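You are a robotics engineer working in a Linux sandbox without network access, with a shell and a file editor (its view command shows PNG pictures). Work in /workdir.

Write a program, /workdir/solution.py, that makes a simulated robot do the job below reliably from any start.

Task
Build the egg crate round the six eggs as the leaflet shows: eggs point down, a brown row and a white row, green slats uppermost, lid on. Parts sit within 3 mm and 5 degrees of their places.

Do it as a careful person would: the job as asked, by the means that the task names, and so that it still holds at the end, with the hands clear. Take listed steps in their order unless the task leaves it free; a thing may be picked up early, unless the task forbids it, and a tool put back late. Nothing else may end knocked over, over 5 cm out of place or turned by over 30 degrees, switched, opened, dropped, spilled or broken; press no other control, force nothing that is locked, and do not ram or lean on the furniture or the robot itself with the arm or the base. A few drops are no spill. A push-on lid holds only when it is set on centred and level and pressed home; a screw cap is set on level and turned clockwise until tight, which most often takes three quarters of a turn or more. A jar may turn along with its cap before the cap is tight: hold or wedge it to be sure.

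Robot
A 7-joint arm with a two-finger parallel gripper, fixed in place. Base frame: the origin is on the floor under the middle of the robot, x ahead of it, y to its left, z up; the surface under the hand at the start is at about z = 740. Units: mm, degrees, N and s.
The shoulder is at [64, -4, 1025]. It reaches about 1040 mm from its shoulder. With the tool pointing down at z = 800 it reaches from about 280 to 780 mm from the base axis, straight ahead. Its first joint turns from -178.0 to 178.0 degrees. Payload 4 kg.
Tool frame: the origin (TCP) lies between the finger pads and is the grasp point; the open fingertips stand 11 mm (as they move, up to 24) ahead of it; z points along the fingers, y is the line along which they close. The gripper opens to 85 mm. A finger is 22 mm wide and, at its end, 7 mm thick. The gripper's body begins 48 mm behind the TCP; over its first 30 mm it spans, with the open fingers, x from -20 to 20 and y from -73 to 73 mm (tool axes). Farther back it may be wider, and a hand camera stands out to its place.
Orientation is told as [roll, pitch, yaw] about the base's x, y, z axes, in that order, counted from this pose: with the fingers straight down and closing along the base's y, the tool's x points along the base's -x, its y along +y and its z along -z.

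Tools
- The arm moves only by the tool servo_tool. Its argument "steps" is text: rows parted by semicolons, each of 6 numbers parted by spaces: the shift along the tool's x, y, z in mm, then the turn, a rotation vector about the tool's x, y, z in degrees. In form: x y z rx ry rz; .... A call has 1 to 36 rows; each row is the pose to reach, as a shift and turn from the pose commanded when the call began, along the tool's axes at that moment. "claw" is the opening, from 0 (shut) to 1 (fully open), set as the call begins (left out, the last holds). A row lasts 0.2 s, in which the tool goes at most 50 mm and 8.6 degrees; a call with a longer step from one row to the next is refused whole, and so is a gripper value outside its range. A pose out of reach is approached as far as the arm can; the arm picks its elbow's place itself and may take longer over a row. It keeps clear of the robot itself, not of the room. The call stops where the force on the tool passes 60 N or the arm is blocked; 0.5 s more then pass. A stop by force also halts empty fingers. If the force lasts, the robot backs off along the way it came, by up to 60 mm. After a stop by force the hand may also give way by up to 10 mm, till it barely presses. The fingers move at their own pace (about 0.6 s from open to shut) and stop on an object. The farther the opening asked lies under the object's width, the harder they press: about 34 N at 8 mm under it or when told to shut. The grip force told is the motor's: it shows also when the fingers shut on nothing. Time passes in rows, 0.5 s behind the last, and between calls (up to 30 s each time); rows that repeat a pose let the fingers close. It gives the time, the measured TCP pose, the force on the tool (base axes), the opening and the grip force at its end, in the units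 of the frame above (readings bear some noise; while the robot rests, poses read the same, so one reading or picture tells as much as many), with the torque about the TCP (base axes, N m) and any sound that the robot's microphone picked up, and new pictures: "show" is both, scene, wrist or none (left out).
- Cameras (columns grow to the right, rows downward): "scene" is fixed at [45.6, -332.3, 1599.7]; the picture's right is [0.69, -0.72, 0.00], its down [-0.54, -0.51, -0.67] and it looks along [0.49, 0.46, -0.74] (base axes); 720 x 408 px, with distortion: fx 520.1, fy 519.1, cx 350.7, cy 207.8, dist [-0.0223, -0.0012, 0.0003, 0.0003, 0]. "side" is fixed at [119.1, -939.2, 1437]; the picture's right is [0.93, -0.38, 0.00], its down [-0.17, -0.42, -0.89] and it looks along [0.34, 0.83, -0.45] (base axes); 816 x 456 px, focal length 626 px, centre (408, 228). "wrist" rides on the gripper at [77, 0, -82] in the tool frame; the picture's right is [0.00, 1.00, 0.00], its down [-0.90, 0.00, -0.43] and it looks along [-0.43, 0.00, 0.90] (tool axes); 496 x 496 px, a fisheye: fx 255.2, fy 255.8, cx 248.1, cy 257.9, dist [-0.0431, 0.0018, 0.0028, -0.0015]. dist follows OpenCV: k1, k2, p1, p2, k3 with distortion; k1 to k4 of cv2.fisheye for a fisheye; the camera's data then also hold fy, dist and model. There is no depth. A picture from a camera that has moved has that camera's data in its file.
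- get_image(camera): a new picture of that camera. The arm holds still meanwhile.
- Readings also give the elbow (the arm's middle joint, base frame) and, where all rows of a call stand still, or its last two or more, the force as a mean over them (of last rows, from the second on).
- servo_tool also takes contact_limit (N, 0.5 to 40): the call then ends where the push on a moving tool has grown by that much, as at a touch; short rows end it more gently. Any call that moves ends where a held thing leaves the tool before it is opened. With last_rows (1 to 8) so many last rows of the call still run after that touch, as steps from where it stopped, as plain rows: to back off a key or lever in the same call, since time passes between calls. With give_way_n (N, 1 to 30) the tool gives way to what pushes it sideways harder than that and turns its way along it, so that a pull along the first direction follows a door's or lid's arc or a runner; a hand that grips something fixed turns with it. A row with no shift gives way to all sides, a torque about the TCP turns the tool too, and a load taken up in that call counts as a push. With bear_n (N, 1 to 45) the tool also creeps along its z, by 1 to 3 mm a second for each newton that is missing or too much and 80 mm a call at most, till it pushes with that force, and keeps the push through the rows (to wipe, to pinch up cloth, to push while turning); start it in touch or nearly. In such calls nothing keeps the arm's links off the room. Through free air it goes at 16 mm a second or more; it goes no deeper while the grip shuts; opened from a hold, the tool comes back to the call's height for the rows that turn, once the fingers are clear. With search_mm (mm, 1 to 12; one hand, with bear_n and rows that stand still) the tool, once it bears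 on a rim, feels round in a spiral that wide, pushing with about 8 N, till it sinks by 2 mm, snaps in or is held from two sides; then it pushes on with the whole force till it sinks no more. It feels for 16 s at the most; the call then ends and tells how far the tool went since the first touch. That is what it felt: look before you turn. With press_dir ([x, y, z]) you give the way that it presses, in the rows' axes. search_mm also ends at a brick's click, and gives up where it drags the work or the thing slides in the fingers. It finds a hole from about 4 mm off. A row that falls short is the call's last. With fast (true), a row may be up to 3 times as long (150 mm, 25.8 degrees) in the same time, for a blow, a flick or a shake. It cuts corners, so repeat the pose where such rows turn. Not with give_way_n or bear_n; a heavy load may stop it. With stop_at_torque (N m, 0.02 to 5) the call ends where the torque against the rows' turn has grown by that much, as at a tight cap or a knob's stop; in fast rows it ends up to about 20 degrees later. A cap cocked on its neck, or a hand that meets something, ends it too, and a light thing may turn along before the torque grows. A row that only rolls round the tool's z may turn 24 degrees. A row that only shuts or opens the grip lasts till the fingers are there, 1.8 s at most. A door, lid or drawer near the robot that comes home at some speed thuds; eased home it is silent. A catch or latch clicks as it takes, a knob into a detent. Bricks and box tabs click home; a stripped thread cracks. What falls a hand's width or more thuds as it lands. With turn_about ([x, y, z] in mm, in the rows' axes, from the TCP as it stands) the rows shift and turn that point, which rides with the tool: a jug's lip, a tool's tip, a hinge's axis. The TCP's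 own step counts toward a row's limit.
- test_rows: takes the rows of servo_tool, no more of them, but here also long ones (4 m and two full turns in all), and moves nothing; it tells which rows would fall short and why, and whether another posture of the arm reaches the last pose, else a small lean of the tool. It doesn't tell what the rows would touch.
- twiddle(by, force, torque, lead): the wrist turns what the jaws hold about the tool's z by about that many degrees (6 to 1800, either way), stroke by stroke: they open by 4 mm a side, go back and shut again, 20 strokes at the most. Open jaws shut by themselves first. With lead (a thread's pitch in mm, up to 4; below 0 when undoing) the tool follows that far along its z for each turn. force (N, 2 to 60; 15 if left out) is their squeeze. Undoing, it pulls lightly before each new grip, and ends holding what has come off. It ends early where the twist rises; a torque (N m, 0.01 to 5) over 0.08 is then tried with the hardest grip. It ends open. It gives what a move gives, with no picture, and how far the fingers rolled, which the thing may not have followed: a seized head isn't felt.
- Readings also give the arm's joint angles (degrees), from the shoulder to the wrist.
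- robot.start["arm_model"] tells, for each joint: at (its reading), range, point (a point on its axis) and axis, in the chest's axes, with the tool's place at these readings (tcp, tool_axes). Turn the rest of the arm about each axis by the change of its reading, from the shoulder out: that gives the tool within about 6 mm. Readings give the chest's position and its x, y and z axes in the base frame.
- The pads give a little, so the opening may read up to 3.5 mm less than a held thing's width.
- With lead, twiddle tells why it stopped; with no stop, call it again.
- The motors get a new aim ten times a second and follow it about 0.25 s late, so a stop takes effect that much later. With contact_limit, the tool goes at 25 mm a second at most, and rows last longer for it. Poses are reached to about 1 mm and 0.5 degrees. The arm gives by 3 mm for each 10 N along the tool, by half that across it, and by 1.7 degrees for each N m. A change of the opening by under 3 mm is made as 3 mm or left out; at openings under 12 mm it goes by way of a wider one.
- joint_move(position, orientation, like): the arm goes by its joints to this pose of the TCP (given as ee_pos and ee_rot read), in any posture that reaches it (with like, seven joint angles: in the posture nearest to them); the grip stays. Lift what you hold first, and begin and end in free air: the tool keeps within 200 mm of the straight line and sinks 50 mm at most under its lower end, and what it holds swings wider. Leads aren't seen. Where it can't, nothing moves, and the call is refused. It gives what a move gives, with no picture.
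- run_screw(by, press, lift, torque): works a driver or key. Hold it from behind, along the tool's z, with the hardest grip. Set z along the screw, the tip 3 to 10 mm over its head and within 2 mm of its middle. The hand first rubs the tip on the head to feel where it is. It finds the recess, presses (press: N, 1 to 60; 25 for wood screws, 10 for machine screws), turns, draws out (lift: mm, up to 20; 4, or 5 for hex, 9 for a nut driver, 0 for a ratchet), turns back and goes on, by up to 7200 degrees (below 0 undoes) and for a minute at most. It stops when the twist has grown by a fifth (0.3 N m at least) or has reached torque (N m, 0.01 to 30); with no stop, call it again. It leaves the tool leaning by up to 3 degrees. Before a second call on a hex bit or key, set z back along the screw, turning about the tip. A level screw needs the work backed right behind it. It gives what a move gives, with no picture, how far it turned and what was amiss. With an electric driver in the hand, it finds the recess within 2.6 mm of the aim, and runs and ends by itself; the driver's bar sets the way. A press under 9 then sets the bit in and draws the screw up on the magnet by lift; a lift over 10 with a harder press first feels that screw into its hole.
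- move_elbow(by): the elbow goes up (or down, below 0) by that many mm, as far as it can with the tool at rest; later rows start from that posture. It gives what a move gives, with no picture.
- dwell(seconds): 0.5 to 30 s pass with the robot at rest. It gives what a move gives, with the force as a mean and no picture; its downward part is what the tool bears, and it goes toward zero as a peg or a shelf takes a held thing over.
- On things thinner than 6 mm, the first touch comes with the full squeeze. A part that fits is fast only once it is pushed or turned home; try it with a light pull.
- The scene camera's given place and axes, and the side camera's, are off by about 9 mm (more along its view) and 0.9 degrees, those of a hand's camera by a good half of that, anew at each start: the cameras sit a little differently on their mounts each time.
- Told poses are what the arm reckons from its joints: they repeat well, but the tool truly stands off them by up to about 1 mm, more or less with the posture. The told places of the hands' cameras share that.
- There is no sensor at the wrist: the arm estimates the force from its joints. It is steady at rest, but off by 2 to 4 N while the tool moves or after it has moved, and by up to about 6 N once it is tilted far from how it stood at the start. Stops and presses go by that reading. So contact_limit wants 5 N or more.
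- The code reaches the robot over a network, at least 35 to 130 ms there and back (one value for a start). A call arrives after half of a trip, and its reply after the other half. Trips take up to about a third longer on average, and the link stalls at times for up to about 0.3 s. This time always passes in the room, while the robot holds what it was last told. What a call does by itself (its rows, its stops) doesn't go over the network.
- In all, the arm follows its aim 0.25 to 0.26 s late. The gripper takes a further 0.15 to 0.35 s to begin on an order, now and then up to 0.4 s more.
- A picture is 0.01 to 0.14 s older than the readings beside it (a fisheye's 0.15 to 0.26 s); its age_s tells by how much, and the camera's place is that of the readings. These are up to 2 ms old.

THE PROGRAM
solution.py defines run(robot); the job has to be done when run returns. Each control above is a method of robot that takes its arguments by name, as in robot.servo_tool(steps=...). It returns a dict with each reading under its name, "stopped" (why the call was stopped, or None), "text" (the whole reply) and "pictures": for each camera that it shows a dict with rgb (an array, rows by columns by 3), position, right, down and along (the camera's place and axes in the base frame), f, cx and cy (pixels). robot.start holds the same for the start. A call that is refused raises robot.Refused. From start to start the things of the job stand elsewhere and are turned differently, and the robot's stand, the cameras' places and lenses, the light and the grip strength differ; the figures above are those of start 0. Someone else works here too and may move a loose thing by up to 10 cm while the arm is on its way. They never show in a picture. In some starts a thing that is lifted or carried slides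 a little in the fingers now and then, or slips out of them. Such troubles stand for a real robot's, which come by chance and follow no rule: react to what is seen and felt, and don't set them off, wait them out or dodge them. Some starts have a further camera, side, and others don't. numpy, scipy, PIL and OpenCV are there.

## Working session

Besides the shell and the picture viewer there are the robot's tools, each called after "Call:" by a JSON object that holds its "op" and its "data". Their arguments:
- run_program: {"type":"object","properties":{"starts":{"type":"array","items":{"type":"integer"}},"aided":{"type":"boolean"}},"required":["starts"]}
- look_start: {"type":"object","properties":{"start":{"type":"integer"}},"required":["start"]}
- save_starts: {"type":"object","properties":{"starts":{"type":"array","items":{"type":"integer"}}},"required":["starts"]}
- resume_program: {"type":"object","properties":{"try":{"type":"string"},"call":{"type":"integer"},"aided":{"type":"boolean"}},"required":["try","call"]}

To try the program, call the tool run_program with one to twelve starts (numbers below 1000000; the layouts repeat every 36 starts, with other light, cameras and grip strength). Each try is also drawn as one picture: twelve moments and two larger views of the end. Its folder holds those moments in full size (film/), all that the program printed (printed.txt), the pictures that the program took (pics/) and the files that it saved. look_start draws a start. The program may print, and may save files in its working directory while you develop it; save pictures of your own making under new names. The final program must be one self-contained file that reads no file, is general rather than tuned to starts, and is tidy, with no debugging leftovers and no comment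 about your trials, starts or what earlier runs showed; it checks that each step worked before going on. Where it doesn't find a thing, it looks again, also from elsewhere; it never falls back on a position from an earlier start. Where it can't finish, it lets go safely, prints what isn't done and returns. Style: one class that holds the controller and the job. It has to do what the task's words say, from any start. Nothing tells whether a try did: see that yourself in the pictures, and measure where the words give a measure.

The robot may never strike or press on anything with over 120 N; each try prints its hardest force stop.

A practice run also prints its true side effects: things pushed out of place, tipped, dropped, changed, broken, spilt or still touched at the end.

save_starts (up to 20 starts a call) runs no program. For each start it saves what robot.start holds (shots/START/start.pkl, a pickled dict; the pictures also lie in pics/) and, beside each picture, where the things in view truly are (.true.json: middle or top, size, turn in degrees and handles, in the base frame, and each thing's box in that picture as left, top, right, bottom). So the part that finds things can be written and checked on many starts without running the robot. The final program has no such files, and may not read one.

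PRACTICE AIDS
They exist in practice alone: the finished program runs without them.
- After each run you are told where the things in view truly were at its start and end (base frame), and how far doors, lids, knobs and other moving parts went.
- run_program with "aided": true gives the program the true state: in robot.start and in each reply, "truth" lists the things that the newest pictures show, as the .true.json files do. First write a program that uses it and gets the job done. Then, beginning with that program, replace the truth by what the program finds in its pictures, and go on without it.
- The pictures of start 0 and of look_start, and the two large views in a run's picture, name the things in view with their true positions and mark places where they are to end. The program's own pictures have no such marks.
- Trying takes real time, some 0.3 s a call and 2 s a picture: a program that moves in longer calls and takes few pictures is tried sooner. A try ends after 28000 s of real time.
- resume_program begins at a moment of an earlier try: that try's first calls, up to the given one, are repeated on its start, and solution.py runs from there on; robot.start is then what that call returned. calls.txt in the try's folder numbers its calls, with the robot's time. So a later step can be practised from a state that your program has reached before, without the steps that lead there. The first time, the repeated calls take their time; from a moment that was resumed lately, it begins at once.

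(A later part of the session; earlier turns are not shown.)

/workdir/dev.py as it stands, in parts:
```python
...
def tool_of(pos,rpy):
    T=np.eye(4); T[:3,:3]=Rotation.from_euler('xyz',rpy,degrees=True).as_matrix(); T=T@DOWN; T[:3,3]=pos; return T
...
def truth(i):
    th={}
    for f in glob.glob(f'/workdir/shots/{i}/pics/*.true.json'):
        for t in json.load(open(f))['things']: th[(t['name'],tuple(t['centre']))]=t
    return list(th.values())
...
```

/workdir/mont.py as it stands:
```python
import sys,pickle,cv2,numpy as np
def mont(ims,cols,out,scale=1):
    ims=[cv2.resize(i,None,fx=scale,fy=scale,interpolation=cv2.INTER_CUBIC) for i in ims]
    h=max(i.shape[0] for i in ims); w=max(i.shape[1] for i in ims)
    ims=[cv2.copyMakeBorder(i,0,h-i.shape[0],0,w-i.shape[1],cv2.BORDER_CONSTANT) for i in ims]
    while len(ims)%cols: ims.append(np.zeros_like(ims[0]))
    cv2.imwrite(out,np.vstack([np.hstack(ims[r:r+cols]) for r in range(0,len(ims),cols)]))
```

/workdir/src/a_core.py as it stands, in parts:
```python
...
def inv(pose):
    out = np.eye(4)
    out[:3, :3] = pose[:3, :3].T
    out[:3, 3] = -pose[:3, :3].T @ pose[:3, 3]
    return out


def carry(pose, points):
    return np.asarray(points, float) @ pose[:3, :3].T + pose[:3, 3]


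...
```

```bash
cd /workdir && sed -n 330,650p src/c_job.py; cat dev.py ov.py raw.py
```

```text
                continue
            colours = np.median(sample(view.image, project(view, carry(inv(camera), spots))), 1)
            blue = colours[:, 2] / colours[:, 0]
            order = np.argsort(blue)
            dbg('eggs', blue)
            if np.diff(blue[order]).argmax() == 2:
                self.eggs = [self.eggs[i] for i in order]
                for egg, cell, colour in zip(self.eggs, CELLS, ['brown'] * 3 + ['white'] * 3):
                    egg.name, egg.place = f'{colour} egg', shift(*cell, EGG_FOOT)
                return
        raise RuntimeError('brown and white eggs cannot be told apart')

    def slide(self, thing, grip, opening, way):
        """Pinches a thing that is too far to work at, and slides it over the table."""
        dbg('SLIDE', thing.name, way)
        self.hover(thing, lambda: shift(z=45) @ thing.pose @ grip, claw=opening / FULL_OPENING)
        self.creep(thing.pose @ grip, contact_limit=10)
        self.grip(0)
        self.move(shift(*way) @ self.aim, pace=10)
        self.grip(opening)
        thing.pose = shift(*way) @ thing.pose
        self.move(shift(z=45) @ self.aim)

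    def draw_frame_near(self):
        """Slides the frame toward the robot by a post, if the arm would not reach over its far side."""
        far = self.frame.pose @ shift(0, 60, 100) @ grip_pose(0, 15, 15, 6)
        if stretch(far) > REACH - 5:
            way = turn(z=bearing(far))[:2, 0] * (REACH - 15 - stretch(far))
            self.slide(self.frame, shift(88, -60) @ grip_pose(0, POST_TOP - 14, 0, 20), 34, way)

    # ------------------------------------------------------------ setting things in

    def tool_at(self, place, height):
        """The tool pose that holds the held thing this high over its place in the frame."""
        return self.frame.pose @ shift(z=height) @ place @ inv(self.held.pose)

    def height_over(self, place):
        return (self.where(self.held) - self.frame.pose @ place)[2, 3]

    def wiggle(self, centre, radius):
        """Slides the held thing round a spiral and back to its middle, so that it finds its way in."""
        angles = np.radians(36 * np.arange(1, 26))
        radii = radius * np.minimum(0.4 + angles / (3 * np.pi), 1)
        self.send([shift(r * np.cos(a), r * np.sin(a)) @ centre for r, a in zip(radii, angles)] + [centre] * 2)

    def work_in(self, place, rim):
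        """Lowers the held thing past a rim in short steps, wiggling it wherever it bears on something."""
        height, end, radii = rim + 1.5, rim - 7, [1.0, 1.6, 2.4, 3.2]
        self.move(self.tool_at(place, height))
        while True:
            goal = max(height - 4, end)
            self.creep(self.tool_at(place, goal))
            height = self.height_over(place)
            dbg('work', round(goal, 1), 'at', step_between(self.frame.pose @ shift(z=goal) @ place, self.where(self.held)), 'F', self.reply['ft_force'], self.reply['torque'])
            if height - goal > 1.2:
                if not radii:
                    raise RuntimeError(f'the {self.held.name} does not go in')
                self.wiggle(self.tool_at(place, height - 2), radii.pop(0))
                height = self.height_over(place)
                dbg('wiggled', height)
            elif goal == end:
                return

    def lower(self, place, height, slack=4):
        """Lowers the held thing to this height over its place, or till it stands."""
        self.creep(self.tool_at(place, height), contact_limit=12)
        dbg('down', step_between(self.frame.pose @ place, self.where(self.held)), self.reply['ft_force'])
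        if self.height_over(place) > max(height, 0) + slack:
            raise RuntimeError(f'the {self.held.name} does not go down')

    def sight(self, place, height):
        """Holds the thing over its place and measures both in one picture."""
        view = self.hover(self.frame, lambda: self.tool_at(place, height))
        found = self.measure(self.held, view, IN_HAND)
        self.put(self.held, found.pose, view.tool)

    def leave(self, opening):
        """Lets go of the thing at its place, backs off, and checks in a picture that it sits there."""
        thing = self.held
        self.release(opening, self.frame)
        self.move(shift(z=45) @ self.aim, pace=15)
        thing.pose = thing.place
        view = self.look()
        self.refit(self.frame, view)
        found = self.measure(thing, view, (1, 1, 3, 0.3, 1.5, 0.5), spreads=WIDE)
        dbg('LEFT', thing.name, found.change, found.share, found.count)

    def centre_in_hand(self, thing):
        """The shut fingers have drawn the thing into their middle plane."""
        thing.pose[1, 3] = 0
        lean = np.degrees(np.arctan2(thing.pose[2, 0], -thing.pose[0, 0]))
        thing.pose[:3, :3] = inv(DOWN @ turn(y=-lean))[:3, :3]

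    def set_down(self, opening):
        """Stands the held thing on the freest spot of the table and opens the fingers round it."""
        others = np.concatenate([carry(t.pose, t.model.points) for t in self.things if t.signed])
        spots = [shift(x, y, self.table) @ turn(z=-90) for x in (360, 420) for y in range(-100, 500, 40)]
        spot = max(spots, key=lambda s: norm((others - s[:3, 3])[:, :2] * [1, 0.7]).min())
        self.travel(shift(z=20) @ spot @ inv(self.held.pose))
        self.creep(shift(z=-4) @ spot @ inv(self.held.pose), contact_limit=12)
        thing = self.held
        dbg('set down', step_between(spot, self.where(thing)), self.reply['ft_force'])
        self.release(opening)
        thing.pose = self.level(thing.pose)

    # ------------------------------------------------------------ dividers and slats

    def pick_pose(self, part, lean, roll, along):
        """The tool pose for gripping a part that stands, tipped sideways by roll."""
        return self.where(part) @ shift(z=4) @ turn(x=roll) @ shift(z=-4) @ grip_pose(along, part.top - 11, lean, part.width)

    def choose_grip(self, part):
        """The mildest lean, roll and place along the part with which the arm reaches it."""
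        rolls = (0, 4, 8) if part.parent else (0,)
        grips = [(lean, roll, part.along) for roll in rolls for lean in range(15, part.steepest + 1, 5)]
        grips += [(lean, roll, part.model.high[:, 0].max() - 35) for roll in rolls for lean in range(15, 46, 5)]
        return next((grip for grip in grips if stretch(shift(z=40) @ self.pick_pose(part, *grip)) < REACH - 2), None)

    def draw_rack_near(self, rack):
        first = self.members(rack)[1]
        grip = self.choose_grip(first)
        if grip is None:
            raise RuntimeError(f'the {rack.name} is out of reach')
        self.slide(rack, inv(rack.pose) @ self.pick_pose(first, *grip), 18, -38 * rack.pose[:2, 1])

    def take(self, part):
        """Takes a part out of its rack. If that takes a slanting grip, it is stood on the table and gripped anew."""
        while self.choose_grip(part) is None:
            self.draw_rack_near(part.parent)
        lean, roll, along = grip = self.choose_grip(part)
        dbg('GRIP', part.name, grip)
        view = self.hover(part.parent, lambda: shift(z=40) @ self.pick_pose(part, *grip), claw=18 / FULL_OPENING)
        found = self.measure(part, view, (0.5, 0.7, 0.1, 0.1, 0.1, 0.4))
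        if found.share < 0.4:
            raise RuntimeError(f'the {part.name} is not in its rack')
        self.put(part, found.pose)
        pick = self.pick_pose(part, *grip)
        self.put(part, pick @ inv(grip_pose(along, part.top - 11, lean, part.width)))
        self.pinch(part, pick)
        if along != part.along:
            self.regrip(part)

    def pinch(self, part, pick):
        up = self.where(part)[:3, 2]
        self.move(shift(*15 * up) @ pick)
        self.creep(pick, contact_limit=10)
        self.seize(part, part.width)
        self.centre_in_hand(part)
        self.move(shift(*14 * up) @ pick, shift(*14 * up) @ shift(z=31) @ pick, pace=15)
        self.measure(part, self.look(), IN_HAND)

    def regrip(self, part):
        self.set_down(14)
        for _ in range(2):
            self.move(shift(z=15) @ self.pick_pose(part, 15, 0, part.along))
            found = self.measure(part, self.look(), (4, 1, 0.1, 0.1, 0.1, 0.5), spreads=WIDE)
            part.pose = self.level(found.pose)
        self.pinch(part, self.pick_pose(part, 15, 0, part.along))

    def set_in(self, part):
        if part is not self.held:
            self.take(part)
        place = part.place
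        rim = part.rim - place[2, 3]
        self.sight(place, 100 - place[2, 3])
        self.sight(place, rim + 6)
        self.work_in(place, rim)
        self.lower(place, part.gap or -2)
        self.leave(12)

    # ------------------------------------------------------------ eggs

    def egg_grip(self, egg):
        """The grip, and the egg's pose at its place, for fingers that close along a diagonal of the cell.

        The hand leans no more than reach demands, and never toward a post.
        """
        x, y = egg.place[:2, 3]
        places = [shift(x, y, EGG_FOOT) @ turn(z=facing) for facing in (-135, -45, 45, 135)]
        places = [p for p in places if x == 0 or (p[0, 0] * x < 0 and p[1, 0] * y < 0)]
        for lean in range(0, 31, 6):
            slant = np.sin(np.radians(lean))
            grip = shift(z=EGG_WAIST) @ DOWN @ turn(y=lean) @ shift(z=6 - 11 * slant - tip_length(egg.width))
            place = min(places, key=lambda p: stretch(self.frame.pose @ p @ grip))
            if max(stretch(shift(z=65) @ self.facing_robot(egg) @ grip),
                   stretch(shift(z=95) @ self.frame.pose @ place @ grip)) < REACH - 3:
                dbg('GRIP', egg.name, lean, heading(place))
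                return grip, place
        raise RuntimeError(f'the {egg.name} is out of reach')

    def facing_robot(self, egg):
        pose = shift(*self.where(egg)[:3, 3])
        return pose @ turn(z=bearing(pose) + 180)

    def take_egg(self, egg):
        grip, egg.place = self.egg_grip(egg)
        view = self.hover(self.tray, lambda: shift(z=45) @ self.facing_robot(egg) @ grip, claw=58 / FULL_OPENING)
        found = self.measure(egg, view, (2, 2, 0.2, 0.01, 0.01, 0.01))
        if found.share < 0.35:
            raise RuntimeError(f'the {egg.name} is not in its nest')
        self.put(egg, found.pose)
        self.put(egg, self.facing_robot(egg))
        pick = self.where(egg) @ grip
        self.move(shift(z=20) @ pick)
        self.creep(pick, contact_limit=10)
        self.seize(egg, egg.width, egg.width - 5)
        egg.pose[:3, 3] -= carry(egg.pose, [0, 0, EGG_WAIST]) * [0, 1, 0]
        self.move(shift(z=65) @ pick, pace=15)
        self.measure(egg, self.look(), IN_HAND)

    def set_egg(self, egg):
        if egg is not self.held:
            self.take_egg(egg)
        self.sight(egg.place, 95)
        self.sight(egg.place, 35)
        self.move(self.tool_at(egg.place, 12))
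        self.lower(egg.place, 0, slack=8)
        self.leave(egg.width + 7)

    # ------------------------------------------------------------ the lid

    def lid_grip(self, lean, skew, along):
        return shift(along) @ turn(z=skew) @ grip_pose(0, 10 + 11 * np.sin(np.radians(lean)), lean, self.lid.width)

    def choose_lid_grip(self, steepest, skew, margin):
        grips = sorted(product(range(15, steepest + 1, 5), range(-skew, skew + 1, 5), (0, 10, 20)),
                       key=lambda grip: np.abs(grip).sum())
        return next((grip for grip in grips
                     if stretch(shift(z=50) @ self.lid.pose @ self.lid_grip(*grip)) < REACH - margin), None)

    def draw_lid_near(self):
        """Slides the lid nearer by its handle; the fingers come askew and turn it as they shut."""
        lid, grip = self.lid, self.choose_lid_grip(60, 50, 12)
        if grip is None:
            raise RuntimeError('the lid is out of reach')
        dbg('GRIP lid', grip)
        self.slide(lid, self.lid_grip(*grip), 62, (min(450 - lid.pose[0, 3], -40), 12))
        lid.pose = lid.pose @ shift(grip[2]) @ turn(z=grip[1]) @ shift(-grip[2])
        if self.refit(lid, self.watch(lid, 300)) is None:
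            self.find(lid)

    def take_lid(self):
        lid = self.lid
        if self.choose_lid_grip(35, 10, 8) is None:
            self.draw_lid_near()
        lean, skew, along = self.choose_lid_grip(35, 10, 8)
        dbg('GRIP lid', lean, skew, along)
        grip = self.lid_grip(lean, skew, along)
        self.hover(lid, lambda: shift(z=50) @ lid.pose @ grip, claw=40 / FULL_OPENING)
        pick = lid.pose @ grip
        self.move(shift(z=22) @ pick)
        self.creep(pick, contact_limit=10)
        lid.pose = pick @ inv(self.lid_grip(lean, 0, along))
        self.seize(lid, lid.width)
        self.centre_in_hand(lid)
        self.move(shift(z=50) @ pick, pace=15)
        view = self.look()
        self.put(lid, self.measure(lid, view, SLID, spreads=WIDE).pose, view.tool)

    def set_lid(self, lid):
        if lid is not self.held:
            self.take_lid()
        self.sight(lid.place @ shift(x=130), 45)
        self.move(self.tool_at(lid.place, 32))
        view = self.look()
        self.put(lid, self.measure(lid, view, SLID, spreads=WIDE).pose, view.tool)
        self.work_in(lid.place, PEG_TOP - LID_SEAT)
        self.lower(lid.place, -2, slack=8)
        self.release(lid.width + 14, self.frame)
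        lid.pose = lid.place
        top = self.frame.pose @ lid.place @ grip_pose(0, HANDLE_TOP, 0, 0)
        self.move(shift(z=30) @ self.aim, pace=15)
        self.move(shift(z=10) @ top, claw=0)
        self.creep(top)
        dbg('on top', step_between(top, self.tool()), self.reply['ft_force'])
        self.send([self.aim] * 15, bear_n=25)
        dbg('pressed', step_between(top, self.tool()), self.reply['ft_force'], self.reply['text'][:500].replace('\n', ' | '))
        self.move(shift(z=60) @ top)
        found = self.measure(lid, self.watch(self.frame, 330), (1, 1, 3, 1, 1, 0.5), spreads=WIDE)
        dbg('LEFT', lid.name, found.change, found.share, found.count)

    # ------------------------------------------------------------ the job

    def build(self):
        self.survey()
        self.sort_eggs()
        steps = [(self.set_in, self.dividers), (self.set_egg, self.eggs), (self.set_in, self.slats),
                 (self.set_lid, [self.lid])]
        for step, things in steps:
            for thing in things:
                dbg('=====', thing.name, self.reply['time_s'])
                for _ in range(3):
                    try:
                        self.draw_frame_near()
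                        step(thing)
                        break
                    except RuntimeError as trouble:
                        dbg('TROUBLE', thing.name, trouble, self.reply['time_s'], self.reply['ee_pos']); dbg_after(self, thing)
                        if 'left the tool' in str(trouble):
                            self.held = None
                        self.move(shift(z=30) @ self.aim)
                        if 'left the tool' in str(trouble):
                            thing.parent, thing.pose = thing.home
                            view = self.watch(thing.parent or thing, 270)
                            if thing is not self.lid and self.measure(thing, view, (1, 1, 0.1, 0.1, 0.1, 0.5)).share < 0.5:
                                thing.parent = thing.pose = None
                                break
                        elif self.held is not None:
                            self.set_down(14); self.move(shift(z=60) @ self.aim); break


def run(robot):
    job = EggCrate(robot)
    try:
        job.build()
    except RuntimeError as trouble:
        print(f'Not done: {trouble}.')
        dbg('FAILED', trouble); dbg_after(job, job.frame)
import os; os.environ['OMP_NUM_THREADS']='1'
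import pickle,json,glob,time
exec(open('/workdir/src/a_core.py').read()); exec(open('/workdir/src/b_models.py').read())
from mont import mont
np.set_printoptions(suppress=True,linewidth=170,precision=2)
DOWN=np.diag([-1.,1,-1,1])
def tool_of(pos,rpy):
    T=np.eye(4); T[:3,:3]=Rotation.from_euler('xyz',rpy,degrees=True).as_matrix(); T=T@DOWN; T[:3,3]=pos; return T
def mkview(pic,l=None):
    told=np.eye(4); A=np.array([pic['right'],pic['down'],pic['along']],float).T; u,_,v=np.linalg.svd(A); told[:3,:3]=u@v; told[:3,3]=pic['position']
    v=Record(image=cv2.GaussianBlur(pic['rgb'].astype(np.float32),(0,0),0.6),rgb=pic['rgb'],told=told,dist=np.array(pic['dist']),focal=np.array([pic['f'],pic['fy']]),centre=np.array([pic['cx'],pic['cy']]))
    if l: v.tool=tool_of(l['ee_pos'],l['ee_rot']); v.opening=l['grip']
    return v
def loadlog(p): return [mkview(l['pic'],l) for l in pickle.load(open(p+'/log.pkl','rb'))]
def truth(i):
    th={}
    for f in glob.glob(f'/workdir/shots/{i}/pics/*.true.json'):
        for t in json.load(open(f))['things']: th[(t['name'],tuple(t['centre']))]=t
    return list(th.values())
def overlay(entries,scale=3,crop=None,spread=1):
    view=entries[0][0]
    im=cv2.resize(np.ascontiguousarray(view.rgb[...,::-1]),None,fx=scale,fy=scale,interpolation=cv2.INTER_CUBIC)
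    allp=[]
    for e in entries:
        t=edge_tracks(*e,reach=3)
        if not len(t.index): continue
        o,w=best_edges(t,spread); allp.append(t.pixels)
        for p,oo,ww in zip(t.pixels,o,w):
            c=(0,255,0) if ww>0.5 and abs(oo)<0.8 else (255,128,0) if ww>0.5 else (0,0,255)
            cv2.circle(im,tuple(np.rint(((p+0.5)*scale-0.5)*16).astype(int)),20,c,-1,cv2.LINE_AA,4)
    if crop is None and allp:
        p=np.concatenate(allp); lo=np.maximum(p.min(0)-12,0); hi=p.max(0)+12; crop=(lo[0],lo[1],hi[0],hi[1])
    if crop is None: return im
    x0,y0,x1,y1=(int(c*scale) for c in crop)
    return im[y0:y1,x0:x1]
from collections import defaultdict
def groups(P,M,reach=5,spread=2,minn=12):
    G=defaultdict(list)
    for v,T,sol in P:
        t=edge_tracks(v,M,T,sol,reach); o,w=best_edges(t,spread)
        for k,i in enumerate(t.index):
            if w[k]<0.7: continue
            p=M.points[i]; a=int(np.abs(M.tangent[i]).argmax())
            key=('ring',) if np.abs(M.out[i]).max()<0.9999 else ('xyz'[a],)+tuple(float(round(abs(p[j]),1)) for j in range(3) if j!=a)
            J=[((project(v,carry(T,p+0.1*e))-t.pixels[k])@t.across[k])/0.1 for e in (M.out[i],M.up[i])]
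            G[key].append((J[0],J[1],o[k]))
    for key in sorted(G,key=str):
        A=np.array(G[key]); w=np.ones(len(A))
        if len(A)<minn: continue
        for _ in range(8):
            x=np.linalg.solve((A[:,:2].T*w)@A[:,:2]+np.eye(2)*.1,(A[:,:2].T*w)@A[:,2]); r=A[:,2]-A[:,:2]@x; w=1/(1+(r/.5)**2)**2
        print('  ',key,len(A),'out %.2f up %.2f'%tuple(x),'mad %.2f'%np.median(abs(r)))
def loadfit(run,n):
    name,v,M,T,sol,mount=pickle.load(open(glob.glob(f'/workdir/runs/{run}*')[0]+'/fit%04d.pkl'%n,'rb'))
    if not hasattr(v,'rgb'): v.rgb=cv2.imread(glob.glob(f'/workdir/runs/{run}*')[0]+'/view%04d.png'%v.n)[...,::-1]
    v.image=cv2.GaussianBlur(v.rgb.astype(np.float32),(0,0),0.6); v.mount=mount; v.name=name
    return v,M,T,sol
import sys
from dev import *
# ov.py run scale cols n[,n..] ...
run,scale,cols=sys.argv[1],float(sys.argv[2]),int(sys.argv[3])
mont([overlay([loadfit(run,int(n)) for n in a.rstrip('f').split(',')],scale,(0,0,496,420) if a.endswith('f') else None) for a in sys.argv[4:]],cols,'v/m.png')
import sys
from dev import *
# raw.py run scale cols crop n n n
run,scale,cols=sys.argv[1],float(sys.argv[2]),int(sys.argv[3]); x0,y0,x1,y1=map(int,sys.argv[4].split(','))
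mont([np.ascontiguousarray(loadfit(run,int(a))[0].rgb[y0:y1,x0:x1,::-1]) for a in sys.argv[5:]],cols,'v/m.png',scale)
```

```bash
cd /workdir && ls runs | tail -15; ls runs/013_start1 | grep -v -E '^(fit|view)'; tail -30 runs/013_start1/dbg.txt | cut -c1-420; echo; tail -40 runs/013_start3/dbg.txt | cut -c1-200
```

```text
011_start4
012_start12
012_start13
012_start22
012_start4
013_start0
013_start1
013_start12
013_start13
013_start14
013_start2
013_start3
013_start5
013_start6
013_start7
calls.txt
dbg.txt
film
film.png
pics
printed.txt
solution.py
  TRUTH egg crate frame off [ 18.99  18.72 -84.77] tilt 0 w 42.4 t 311.9
  fit 83 view 56 frame [ 0.22 -0.17  0.   -0.02 -0.01 -0.07] share 0.73/455
  fit 84 view 56 white egg [-0.29  0.06 -0.03  0.01  0.01  0.  ] share 0.70/32
move [637.29 234.27 832.03] 128 err [ 0.12 -0.04  0.93  0.05  0.07  0.17] st 632 t 313.8
  TRUTH egg crate frame off [ 19.17  18.37 -24.43] tilt 0 w 42.4 t 313.8
  fit 85 view 57 frame [-0.55  0.13  0.5  -0.01 -0.03  0.06] share 0.71/372
  fit 86 view 57 white egg [-0.1   0.04 -0.01 -0.    0.   -0.  ] share 0.78/33
move [637.48 235.01 809.49] 128 err [0.19 0.25 0.19 0.05 0.06 0.25] st 629 t 315.0
down [-0.43 -0.09  0.67 -0.09  0.11 -0.2 ] [-1.0, 1.1, -1.1]
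move [637.52 234.94 842.57] 128 err [-0.01 -0.24  0.37  0.14  0.15 -0.29] st 635 t 320.0
  fit 87 view 58 frame [ 0.09 -0.22 -0.01  0.01 -0.02  0.02] share 0.68/367
  fit 88 view 58 white egg [-0.86 -0.12  2.16  0.   -0.75 -0.  ] share 0.91/60
LEFT white egg [-0.86 -0.12  2.16  0.   -0.75 -0.  ] 0.91 60
===== white egg 320.0
GRIP white egg 6 -135.0
move [ 763.99 -179.81  844.01] 166 err [-0.33  0.4  -0.73 -0.02 -0.05  0.08] st 705 t 325.1
  fit 89 view 59 egg tray [ 0.81  0.23 -0.14 -0.    0.01 -0.08] share 0.44/163
sweep egg tray [ 722.9  -244.49  740.44] 0.47 0.24
  fit 90 view 59 egg tray [-0.73 -0.39  0.02 -0.    0.01 -0.71] share 0.54/170
LATE [-33.65  -0.06 -36.36  -0.1    0.26  -0.07] time_s: 328.0 | ee_pos: [761.6, -269.2, 875.8] | ee_rot: [0.1, 6.3, 159.1] | ft_force: [-0.1, 0.7, -2.0] | torque: [-0.23, 0.0, -0.13] | grip_width: 57.5 | grasp_force: 0.1 | joint angles: [-21.2, 76.8, -10.3, 2.3, 10.4, 94.7, -0.1] | elbow: [440.1, -153.0, 1122.3] | out of reach, approached as far as the arm can: row 7 (row 7: joint 4 at its end (1 is at the shoulder)
move [ 796.4  -282.6   843.18] 159 err [-33.62  -0.06 -36.66  -0.1    0.26  -0.07] st 767 t 330.2
TROUBLE white egg the arm fell short 330.2 [761.6, -269.2, 876.1]
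   after brown egg [589.0, 297.0, 776.0] 53.0 5
   after brown egg [583.0, 241.0, 776.0] -127.0 1
   after brown egg [577.0, 186.0, 776.0] 142.0 5
   after white egg [645.0, 291.0, 775.0] -26.0 0
LATE [-36.61  -0.66 -28.35  -0.31   0.76   0.03] time_s: 332.3 | ee_pos: [759.9, -267.9, 897.5] | ee_rot: [0.3, 6.8, 159.0] | ft_force: [-1.4, 1.1, -2.9] | torque: [-0.28, -0.16, -0.16] | grip_width: 57.5 | grasp_force: 0.1 | joint angles: [-21.0, 75.1, -4.0, 1.9, 4.2, 96.2, -0.1] | elbow: [437.9, -151.2, 1134.0] | out of reach, approached as far as the arm can: row 2 (row 2: joint 4 at its end (1 is at the shoulder)
move [ 796.45 -282.61  873.16] 159 err [-36.6   -0.66 -28.45  -0.31   0.76   0.03] st 772 t 334.4
FAILED the arm fell short
   after egg crate frame [611.0, 238.0, 786.0] -96.0 0

sweep frame [652.4  248.15 740.  ] -115.09 0.18
  fit 2 view 5 frame [ -0.9    0.4  -18.02   0.09  -0.34   0.01] share 0.85/799
move [676.94 248.86 887.63] 180 err [-0.14  0.06  0.23 -0.05  0.13 -0.24] st 687 t 27.3
sweep frame [653.14 248.8  740.  ] -115.08 0.2
  fit 3 view 6 frame [  2.64  -6.03 -16.11  -0.07  -0.22   0.07] share 0.76/785
move [638.82 205.45 882.17] -100 err [ 0.71 -0.05  0.27 -0.09  0.19  0.3 ] st 569 t 32.5
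sweep frame [676.56 298.96 740.  ] -115.01 0.17
  fit 4 view 7 frame [ -2.75   0.05 -17.64   0.32  -0.35   0.09] share 0.34/809
move [646.5  272.71 887.59] -90 err [ 0.19 -0.3   0.29  0.01 -0.17  0.03] st 669 t 35.5
sweep frame [676.56 298.96 740.  ] -115.01 0.18
  fit 5 view 8 frame [  4.92   3.6  -15.43   1.35   0.21   0.31] share 0.32/829
move [623.56 255.03 887.56] -15 err [ 0.42  0.17 -0.34 -0.2  -0.15  0.13] st 642 t 40.1
sweep frame [654.56 250.96 740.  ] -115.01 0.19
  fit 6 view 9 frame [  0.48   7.53 -15.97  -0.04  -0.07   0.05] share 0.80/842
move [596.73 264.53 871.63] -15 err [ 0.13 -0.06 -0.01  0.03  0.17 -0.28] st 541 t 42.8
sweep frame [653.17 249.34 740.  ] -114.96 0.21
  fit 7 view 10 frame [ -1.99  13.15 -13.12  -0.03  -0.11  -0.04] share 0.74/916
sweep frame [648. 248. 740.] -115.69 0.21
move [569.01 214.77 942.83] -157 err [ 0.16 -0.03 -0.44 -0.1  -0.12  0.02] st 493 t 52.8
  fit 8 view 11 frame [-2.41  2.15 -0.07 -0.01 -0.01  0.03] share 0.32/867
sweep frame [650. 248. 740.] -115.69 0.25
  fit 9 view 11 frame [-1.59  0.36 -0.08 -0.01 -0.01  0.04] share 0.32/868
move [ 559.99 -100.05  997.  ] -180 err [ 0.01 -0.15  0.01  0.25  0.09  0.13] st 484 t 56.6
move [559.99 229.97 997.02] 180 err [-0.23 -0.03  0.36  0.21  0.08  0.11] st 527 t 59.9
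move [554.53 552.28 997.02] 180 err [-0.97  0.18  0.84  0.11  0.07 -0.  ] st 725 t 63.2
sweep frame [652. 248. 740.] -112.84 0.2
move [572.94 214.95 942.91] -157 err [ 0.36  0.1   0.03 -0.05  0.06 -0.11] st 496 t 68.3
  fit 10 view 15 frame [-0.7  -0.86 -0.09 -0.01 -0.01 -2.71] share 0.32/863
sweep frame [650. 248. 740.] -115.69 0.24
  fit 11 view 15 frame [-1.53  0.85 -0.06 -0.01 -0.01  0.1 ] share 0.32/863
move [ 400.01 -100.03  997.04] -180 err [ 0.02  0.07 -0.37  0.02 -0.06 -0.26] st 366 t 72.4
move [399.98 229.96 996.99] 180 err [ 0.58 -0.14  0.52 -0.08 -0.05 -0.32] st 420 t 76.0
move [400.02 559.98 996.97] 180 err [ 0.86 -0.02  0.49 -0.24 -0.04  0.2 ] st 661 t 79.2
sweep frame [644. 248. 740.] -115.69 0.2
move [565.06 214.62 942.85] -157 err [-0.12  0.61  0.65  0.14  0.08  0.25] st 489 t 84.9
  fit 12 view 19 frame [-3.56  6.01 -0.09 -0.01 -0.    0.09] share 0.30/870
sweep frame [650. 248. 740.] -114.26 0.24
  fit 13 view 19 frame [-1.32  1.39 -0.15 -0.   -0.01 -1.21] share 0.29/871
FAILED the frame is not to be seen
   after egg crate frame [655.0, 249.0, 786.0] -115.0 0
```

```bash
cd /workdir && grep -n -A28 '===== lid' runs/013_start14/dbg.txt | cut -c1-620; echo; grep -n -B22 -A6 'TROUBLE short green slat the short green slat does' runs/013_start13/dbg.txt | cut -c1-220
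```

```text
492:===== lid 586.4
493-GRIP lid (55, 50, 0)
494-SLIDE lid (np.float64(-266.3402036822497), 12)
495-move [699.86 694.88 817.17] -147 err [ 0.32  0.22  0.24 -0.06 -0.08  0.02] st 703 t 592.4
496-  fit 169 view 101 lid [ 1.32  1.07 -0.11  0.01 -0.    0.09] share 0.81/165
497-LATE [24.2  -0.06 -4.13 -0.02  2.24  0.54] time_s: 608.7 | ee_pos: [440.8, 712.0, 794.3] | ee_rot: [-0.8, 57.2, -148.1] | ft_force: [8.0, 2.7, 16.9] | torque: [0.46, -0.04, -0.04] | grip_width: 0.0 | grasp_force: 33.3 | joint angles: [77.2, 66.0, 6.2, 72.3, 98.0, 30.6, -130.6] | elbow: [151.0, 374.0, 1195.1] | joints allow a turn about the tool's z of: [50.0, -300.0] | chest position: [0.1, -0.1, 1024.8] | chest axes: [[1.0, 0.0, 0.0001], [0.0, 1.0, 0.0003], [-0.0001, -0.0003, 1.0]]
498-move [432.01 706.24 772.12] -147 err [24.2  -0.06 -4.13 -0.02  2.24  0.54] st 596 t 610.9
499-TROUBLE lid the arm fell short 610.9 [440.8, 712.0, 794.3]
500-STOPPED stopped in row 3: the held thing left the tool; the commanded pose is now the measured one [432.2, 706.4, 801.2] [0.5, -0.1, -0.9] 0.0 t 612.0
501-FAILED the arm stopped in row 3: the held thing left the tool; the commanded pose is now the measured one
502-   after egg crate frame [603.0, 236.0, 786.0] -89.0 0

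493-move [677.7   52.92 825.71] -90 err [ 0.22 -0.2  -0.14  0.05 -0.02  0.24] st 626 t 568.5
494-  fit 166 view 98 short rack [-0.45 -0.11 -0.4  -0.03 -0.    0.1 ] share 0.69/261
495-  fit 167 view 98 short green slat [ 0.25 -0.33 -0.    0.    0.    0.02] share 0.92/128
496-move [677.27  53.34 800.37] -90 err [-0.49 -0.17  0.15  0.07 -0.02 -0.18] st 622 t 569.8
497-gripped short green slat 6.0 32.3 [ 0.03 -0.15  0.05  0.06 -0.02 -0.15]
498-move [677.34  53.29 830.36] -90 err [ 0.17  0.56 -0.2   0.06 -0.02 -0.15] st 626 t 575.1
499-  TRUTH short slat off [0.59 0.16 0.49] tilt 0 w 6.0 t 575.1
500-  fit 168 view 99 short green slat [0.09 0.21 0.01 0.01 0.   0.01] share 0.86/75
501-move [612.68 155.45 877.44] 180 err [ 0.13  0.15 -0.03 -0.23 -0.04 -0.21] st 520 t 580.6
502-  TRUTH short slat off [-0.03  0.27  0.59] tilt 0 w 6.0 t 580.6
503-  fit 169 view 100 frame [-0.18  0.3  -0.06  0.    0.   -0.18] share 0.66/202
504-  fit 170 view 100 short green slat [ 0.41  0.25 -0.    0.03 -0.   -0.03] share 0.69/75
505-move [613.12 155.91 863.17] 180 err [-0.21 -0.39  0.32  0.2   0.07  0.  ] st 517 t 581.8
506-  TRUTH short slat off [-0.18  0.12  0.28] tilt 0 w 6.0 t 581.8
507-  fit 171 view 101 frame [ 0.26 -0.09  0.18  0.    0.    0.1 ] share 0.76/243
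508-  fit 172 view 101 short green slat [-0.03 -0.03 -0.01  0.04 -0.    0.02] share 0.78/75
509-move [613.12 155.57 858.77] 180 err [ 0.42 -0.03  0.29 -0.06  0.06  0.2 ] st 515 t 583.0
510-work 29.2 at [-0.02  0.41 -0.1  -0.12  0.1  -0.08] F [-0.4, 0.5, 2.7] [-0.19, -0.02, 0.03]
511-work 25.1 at [-0.22  0.18 -0.4  -0.02  0.1  -0.1 ] F [-0.5, 0.2, 3.0] [-0.12, 0.03, 0.1]
512-work 24.7 at [-0.42  0.11  0.3  -0.12  0.1  -0.08] F [-0.5, 0.2, 3.2] [-0.11, 0.04, 0.1]
513-STOPPED stopped in row 9: the force on the tool changed by as much as was asked; the commanded pose now lies on the row's line, as far along as the tool got [613.2, 155.3, 840.0] [-0.9, -0.1, 2.5] 6.0 t 588.7
514-down [-0.12  0.28 14.4  -0.02  0.1  -0.1 ] [-0.9, -0.1, 2.5]
515:TROUBLE short green slat the short green slat does not go down 588.7 [613.2, 155.3, 840.0]
516-   after long slat [680.0, 243.0, 773.0] -90.0 0
517-   after short slat [620.0, 331.0, 773.0] 180.0 0
518-   after long slat [560.0, 244.0, 773.0] -90.0 0
519-   after short slat [619.0, 155.0, 773.0] 180.0 0
520-   after long slat [680.0, 243.0, 803.0] -90.0 0
521-   after short slat [621.0, 331.0, 803.0] 179.0 0
```

```bash
cd /workdir && head -12 runs/013_start3/dbg.txt | cut -c1-200; head -24 runs/007_start3/dbg.txt | cut -c1-200; cat runs/013_start3/printed.txt | head; python3 ov.py 013_start3 1.2 3 2f 3f 6f 8f; cat runs/013_start3/pics/000_wrist.json 2>/dev/null | head -50; ls runs/013_start3/pics | head
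```

```text
move [475.97 -99.95 997.01] 180 err [-0.04  0.45  0.21 -0.03 -0.02 -0.02] st 418 t 10.4
move [475.96 229.99 997.02] 180 err [-0.35 -0.31  0.21 -0.12 -0.02 -0.02] st 467 t 13.7
move [475.99 560.03 997.03] 180 err [-0.48 -0.07  0.18 -0.11 -0.02 -0.01] st 692 t 16.9
sweep frame [648. 248. 740.] -115.69 0.21
move [569.01 214.71 942.83] -157 err [ 0.02 -0.18  0.14  0.15  0.19 -0.03] st 493 t 22.4
  fit 1 view 4 frame [ -2.05   3.9  -17.73  -0.07  -0.23   0.6 ] share 0.82/869
move [619.22 248.27 867.78] -180 err [-0.59 -0.23 -0.19 -0.01 -0.2  -0.06] st 510 t 24.5
sweep frame [652.4  248.15 740.  ] -115.09 0.18
  fit 2 view 5 frame [ -0.9    0.4  -18.02   0.09  -0.34   0.01] share 0.85/799
move [676.94 248.86 887.63] 180 err [-0.14  0.06  0.23 -0.05  0.13 -0.24] st 687 t 27.3
sweep frame [653.14 248.8  740.  ] -115.08 0.2
  fit 3 view 6 frame [  2.64  -6.03 -16.11  -0.07  -0.22   0.07] share 0.76/785
Not done: the frame is not to be seen.
{"position": [429.4, -202.4, 1074.3], "right": [-0.0009, 1.0, -0.0009], "down": [0.9035, 0.0012, 0.4287], "along": [0.4287, -0.0005, -0.9035], "f": 255.2, "cx": 248.1, "cy": 257.9, "fy": 255.8, "dist": [-0.0431, 0.0018, 0.0028, -0.0015], "model": "fisheye", "age_s": 0.232}000_scene.json
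000_scene.png
000_side.json
000_side.png
000_wrist.json
000_wrist.png
005_wrist.json
005_wrist.png
008_wrist.json
008_wrist.pnghead: cannot open 'runs/007_start3/dbg.txt' for reading: No such file or directory
```

View /workdir/v/m.png

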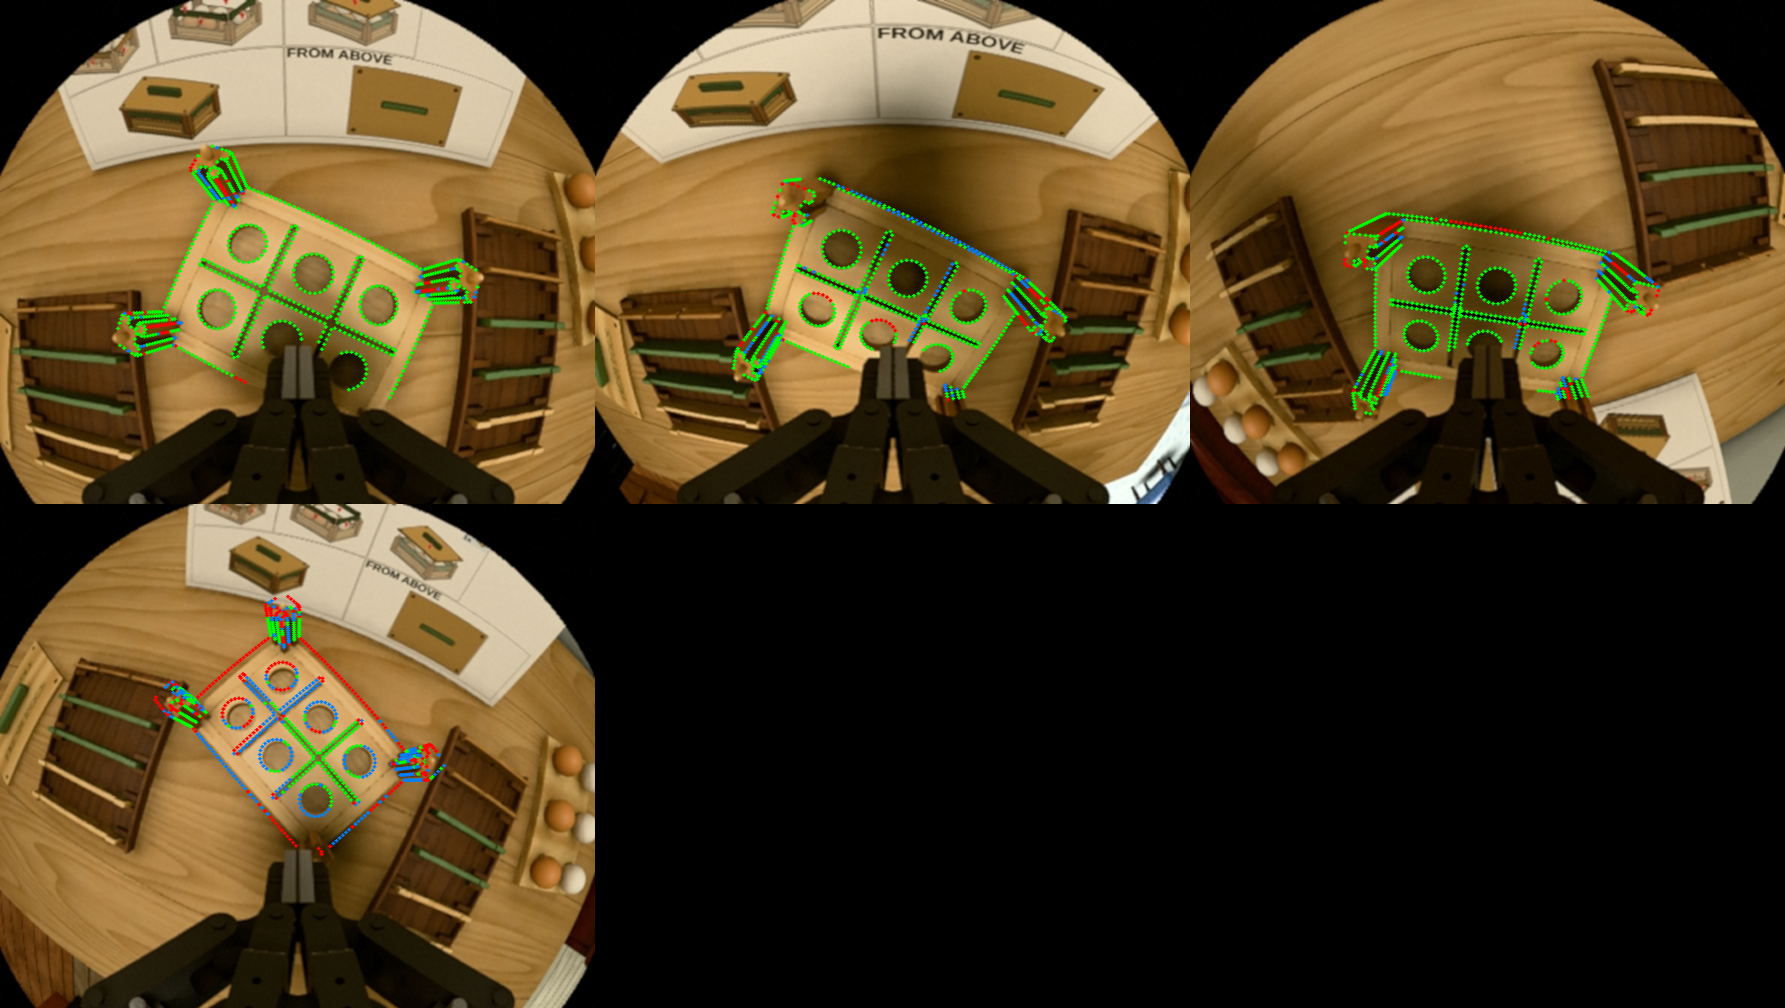

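```bash
cd /workdir && ls runs/007_start3 | grep -v -E '^(fit|view)'; head -30 runs/007_start3/printed.txt | cut -c1-200; python3 - <<'E'
import pickle,glob,numpy as np
from dev import *
for i in range(24):
    try: s=pickle.load(open(f'shots/{i}/start.pkl','rb'))
    except Exception as e: print(i,e); continue
    p=s['pictures']['wrist']; T=tool_of(s['ee_pos'],s['ee_rot'])
    print(i,s['ee_pos'],s['ee_rot'],carry(inv(T),p['position']),p['f'],p['cx'],p['cy'],p['rgb'].shape,s['chest position'])
E
cat runs/013_start3/pics/005_wrist.json; grep calib runs/013_start*/dbg.txt | cut -c1-200
```

```text
calls.txt
film
film.png
log.pkl
pics
printed.txt
solution.py
0 [354.0, 312.5, 1045.0] [0.0, 0.0, 0.0] [ 76.9  -0.1 -82.7] 255.2 248.1 257.9 (496, 496, 3) [0.1, -0.1, 1024.8]
1 [482.8, 32.8, 1045.9] [-0.1, 0.2, 0.3] [ 76.79   0.06 -82.63] 255.2 248.1 257.9 (496, 496, 3) [0.0, 0.0, 1024.9]
2 [377.5, -320.8, 997.5] [0.0, 0.0, 0.0] [ 76.5  -0.2 -82.7] 255.2 248.1 257.9 (496, 496, 3) [-0.0, 0.1, 1024.9]
3 [504.2, -202.6, 996.1] [0.0, 0.0, 0.0] [ 74.8   0.2 -78.2] 255.2 248.1 257.9 (496, 496, 3) [0.1, -0.0, 1024.6]
4 [463.3, -284.0, 1047.0] [0.0, 0.0, 0.0] [ 77.   0. -83.] 255.2 248.1 257.9 (496, 496, 3) [-0.1, 0.1, 1024.7]
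5 [505.1, -116.5, 1013.4] [0.0, -0.1, -0.1] [ 76.66   0.07 -82.13] 255.2 248.1 257.9 (496, 496, 3) [-0.0, -0.1, 1024.9]
6 [475.5, 263.0, 1030.7] [0.0, 0.0, -0.1] [ 76.7   -0.23 -82.7 ] 255.2 248.1 257.9 (496, 496, 3) [0.0, -0.1, 1024.6]
7 [460.4, -193.6, 1080.5] [0.0, 0.0, 0.0] [ 77.    0.2 -83. ] 255.2 248.1 257.9 (496, 496, 3) [-0.1, -0.0, 1025.0]
8 [460.1, -14.2, 1090.2] [0.0, -0.2, -0.1] [ 77.01  -0.43 -82.07] 255.2 248.1 257.9 (496, 496, 3) [-0.1, -0.2, 1024.7]
9 [480.2, 254.2, 988.8] [0.0, 0.0, -0.1] [ 76.9    0.17 -83.2 ] 255.2 248.1 257.9 (496, 496, 3) [0.0, 0.1, 1024.8]
10 [436.6, -144.0, 1082.3] [0.0, 0.0, -0.1] [ 76.9    0.07 -82.9 ] 255.2 248.1 257.9 (496, 496, 3) [0.1, 0.1, 1024.8]
11 [449.6, 305.7, 1048.7] [0.1, -0.1, -0.1] [ 76.75   0.11 -83.33] 255.2 248.1 257.9 (496, 496, 3) [0.2, -0.0, 1024.8]
12 [460.4, -206.9, 1070.1] [0.0, 0.0, 0.0] [ 77.2  -0.2 -83.4] 255.2 248.1 257.9 (496, 496, 3) [-0.1, -0.2, 1024.8]
13 [455.5, -296.0, 1048.8] [0.0, 0.0, -0.1] [ 76.8   -0.33 -83.1 ] 255.2 248.1 257.9 (496, 496, 3) [0.1, -0.2, 1024.8]
14 [346.1, -302.5, 1072.9] [0.0, 0.0, 0.0] [ 76.7  -0.1 -82.8] 255.2 248.1 257.9 (496, 496, 3) [0.2, 0.2, 1024.8]
15 [303.8, 323.4, 1072.2] [-0.1, -0.1, -0.1] [ 76.96  -0.08 -83.23] 255.2 248.1 257.9 (496, 496, 3) [0.1, 0.1, 1025.0]
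16 [323.1, 308.0, 1060.7] [0.0, 0.0, 0.0] [ 76.9   0.1 -82.4] 255.2 248.1 257.9 (496, 496, 3) [-0.0, 0.0, 1025.0]
17 [425.7, 187.6, 1011.3] [-0.1, -0.1, 0.0] [ 76.86   0.05 -83.13] 255.2 248.1 257.9 (496, 496, 3) [-0.1, 0.1, 1024.9]
18 [310.7, 338.7, 1039.6] [0.0, 0.0, 0.0] [ 77.1   0.2 -82.8] 255.2 248.1 257.9 (496, 496, 3) [0.0, -0.1, 1024.8]
19 [305.1, 308.4, 1003.3] [0.1, 0.0, 0.0] [ 76.8   -0.06 -82.8 ] 255.2 248.1 257.9 (496, 496, 3) [-0.1, -0.0, 1024.7]
20 [473.0, 225.2, 1002.8] [0.1, -0.1, 0.0] [ 76.66   0.04 -82.93] 255.2 248.1 257.9 (496, 496, 3) [0.0, -0.1, 1024.7]
21 [361.9, 283.5, 1024.8] [0.0, 0.0, -0.2] [ 76.8    0.23 -82.9 ] 255.2 248.1 257.9 (496, 496, 3) [0.1, 0.1, 1024.9]
22 [487.3, -75.5, 999.1] [-0.1, 0.0, 0.0] [ 76.8   -0.04 -82.4 ] 255.2 248.1 257.9 (496, 496, 3) [-0.1, 0.2, 1024.8]
23 [443.9, -119.6, 1091.4] [0.0, 0.0, -0.1] [ 77.3   -0.13 -82.7 ] 255.2 248.1 257.9 (496, 496, 3) [-0.2, 0.1, 1024.7]
{"position": [520.0, -100.4, 1096.2], "right": [-0.0002, -1.0, 0.001], "down": [-0.9952, 0.0003, 0.0977], "along": [-0.0977, -0.001, -0.9952], "f": 255.2, "cx": 248.1, "cy": 257.9, "fy": 255.8, "dist": [-0.0431, 0.0018, 0.0028, -0.0015], "model": "fisheye", "age_s": 0.262}runs/013_start0/dbg.txt:calib [-7.09 -1.51 11.97  0.15 -0.32 -0.38 10.05  3.95 -0.55  0.05] rms [0.18 0.23 0.23 0.14 0.17 0.16]
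runs/013_start1/dbg.txt:calib [ 4.25 -1.63 11.06  0.31 -0.27  0.73 -2.32  6.21  0.44 -0.57] rms [0.38 0.3  0.25 0.26 0.24 0.17]
runs/013_start12/dbg.txt:calib [-1.4  -2.91  4.62  0.4   0.19  0.07  0.4  -0.23  0.23  0.13] rms [0.26 0.14 0.3  0.19 0.16 0.15]
runs/013_start13/dbg.txt:calib [-4.56  1.96  0.38  0.16 -0.14  0.08  5.16 -0.53 -0.42 -0.05] rms [0.36 0.28 0.23 0.34 0.13 0.26]
runs/013_start14/dbg.txt:calib [-1.77 -3.17  4.04  0.27 -0.31 -0.02  2.77 -1.12 -0.09 -0.16] rms [0.21 0.25 0.31 0.12 0.17 0.1 ]
runs/013_start2/dbg.txt:calib [-0.08 -0.89 -3.19  0.07 -0.05  0.3  -0.48 -3.19 -0.58 -0.15] rms [0.13 0.25 0.09 0.19 0.21 0.21]
runs/013_start5/dbg.txt:calib [ -1.01  -1.26 -11.52  -0.58  -0.59   0.26   2.43  -7.9   -1.    -0.48] rms [0.13 0.12 0.23 0.32 0.1  0.26]
runs/013_start6/dbg.txt:calib [ 2.97  2.5   2.79  0.52  0.11 -0.07 -3.51  2.51 -0.27  0.11] rms [0.19 0.32 0.23 0.24 0.2  0.17]
runs/013_start7/dbg.txt:calib [ 4.45 -1.43 -4.69 -0.06 -0.19  0.6  -4.04 -3.8  -0.18 -0.54] rms [0.16 0.19 0.37 0.19 0.13 0.1 ]
```

```bash
cd /workdir && grep -E 'egg tray' runs/013_start1/dbg.txt | cut -c1-150; python3 ov.py 013_start1 1.5 2 89f 90f; cat runs/013_start1/printed.txt; python3 - <<'E'
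from dev import *
for t in truth(1):
    if 'egg' in t['name'] : print(t['name'],t['centre'],t.get('yaw'),t.get('size'))
E
```

```text
sweep egg tray [ 688.   -152.    740.44] 5.51 0.42
  fit 8 view 11 egg tray [ 0.78  1.74 -0.18 -0.01 -0.03 -0.92] share 0.85/477
  fit 12 view 15 egg tray [ 0.11 -0.48 -0.36 -0.01 -0.03 -0.07] share 0.87/512
  fit 43 view 34 egg tray [-0.54  0.47  0.73 -0.03  0.01 -0.11] share 0.76/381
  fit 52 view 39 egg tray [-0.18  0.18 -0.4  -0.04  0.01 -0.11] share 0.68/376
  fit 61 view 44 egg tray [ 0.07  0.34  0.27 -0.01 -0.01  0.14] share 0.67/248
  fit 70 view 49 egg tray [-0.24  1.22  0.76  0.03  0.02 -0.11] share 0.48/339
sweep egg tray [ 688.03 -147.73  740.44] 4.44 0.3
  fit 71 view 49 egg tray [-0.37 -0.74  0.77  0.03  0.02 -0.12] share 0.49/339
  fit 80 view 54 egg tray [-0.82  0.07  0.08  0.01  0.    0.27] share 0.58/275
  fit 89 view 59 egg tray [ 0.81  0.23 -0.14 -0.    0.01 -0.08] share 0.44/163
sweep egg tray [ 722.9  -244.49  740.44] 0.47 0.24
  fit 90 view 59 egg tray [-0.73 -0.39  0.02 -0.    0.01 -0.71] share 0.54/170
Not done: the arm fell short.
egg crate frame [610.0, 238.0, 786.0] -96.0 [196.0, 140.0, 93.0]
brown egg [611.0, -119.0, 776.0] -85.0 [43.0, 43.0, 56.0]
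brown egg [687.0, -113.0, 776.0] -85.0 [43.0, 43.0, 56.0]
brown egg [762.0, -107.0, 776.0] -85.0 [43.0, 43.0, 56.0]
white egg [617.0, -195.0, 776.0] -85.0 [43.0, 43.0, 56.0]
```

View /workdir/v/m.png

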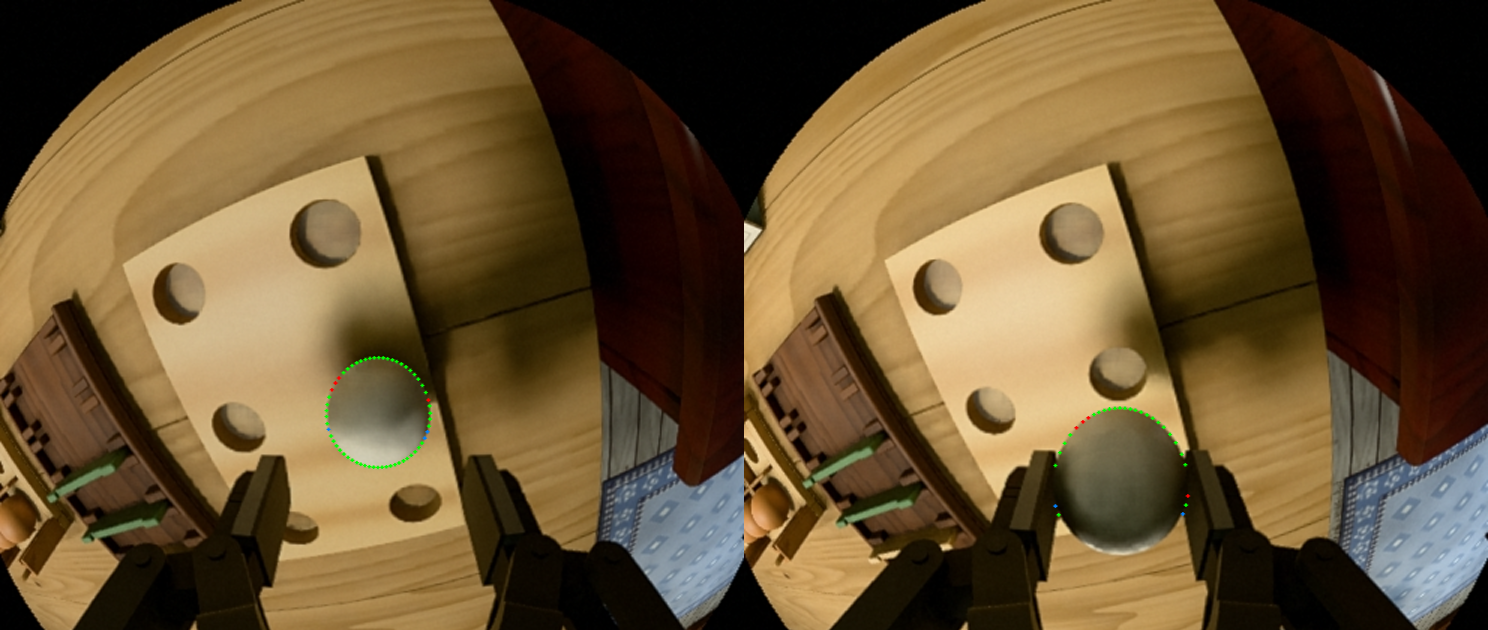

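```bash
cd /workdir && sed -i "s#glob.glob(f'/workdir/runs/{run}\*')\[0\]#sorted(glob.glob(f'/workdir/runs/{run}*'),key=len)[0]#g" dev.py && python3 ov.py 013_start1 1.1 3 70f 89f 90f
```

```text
(no output)
```

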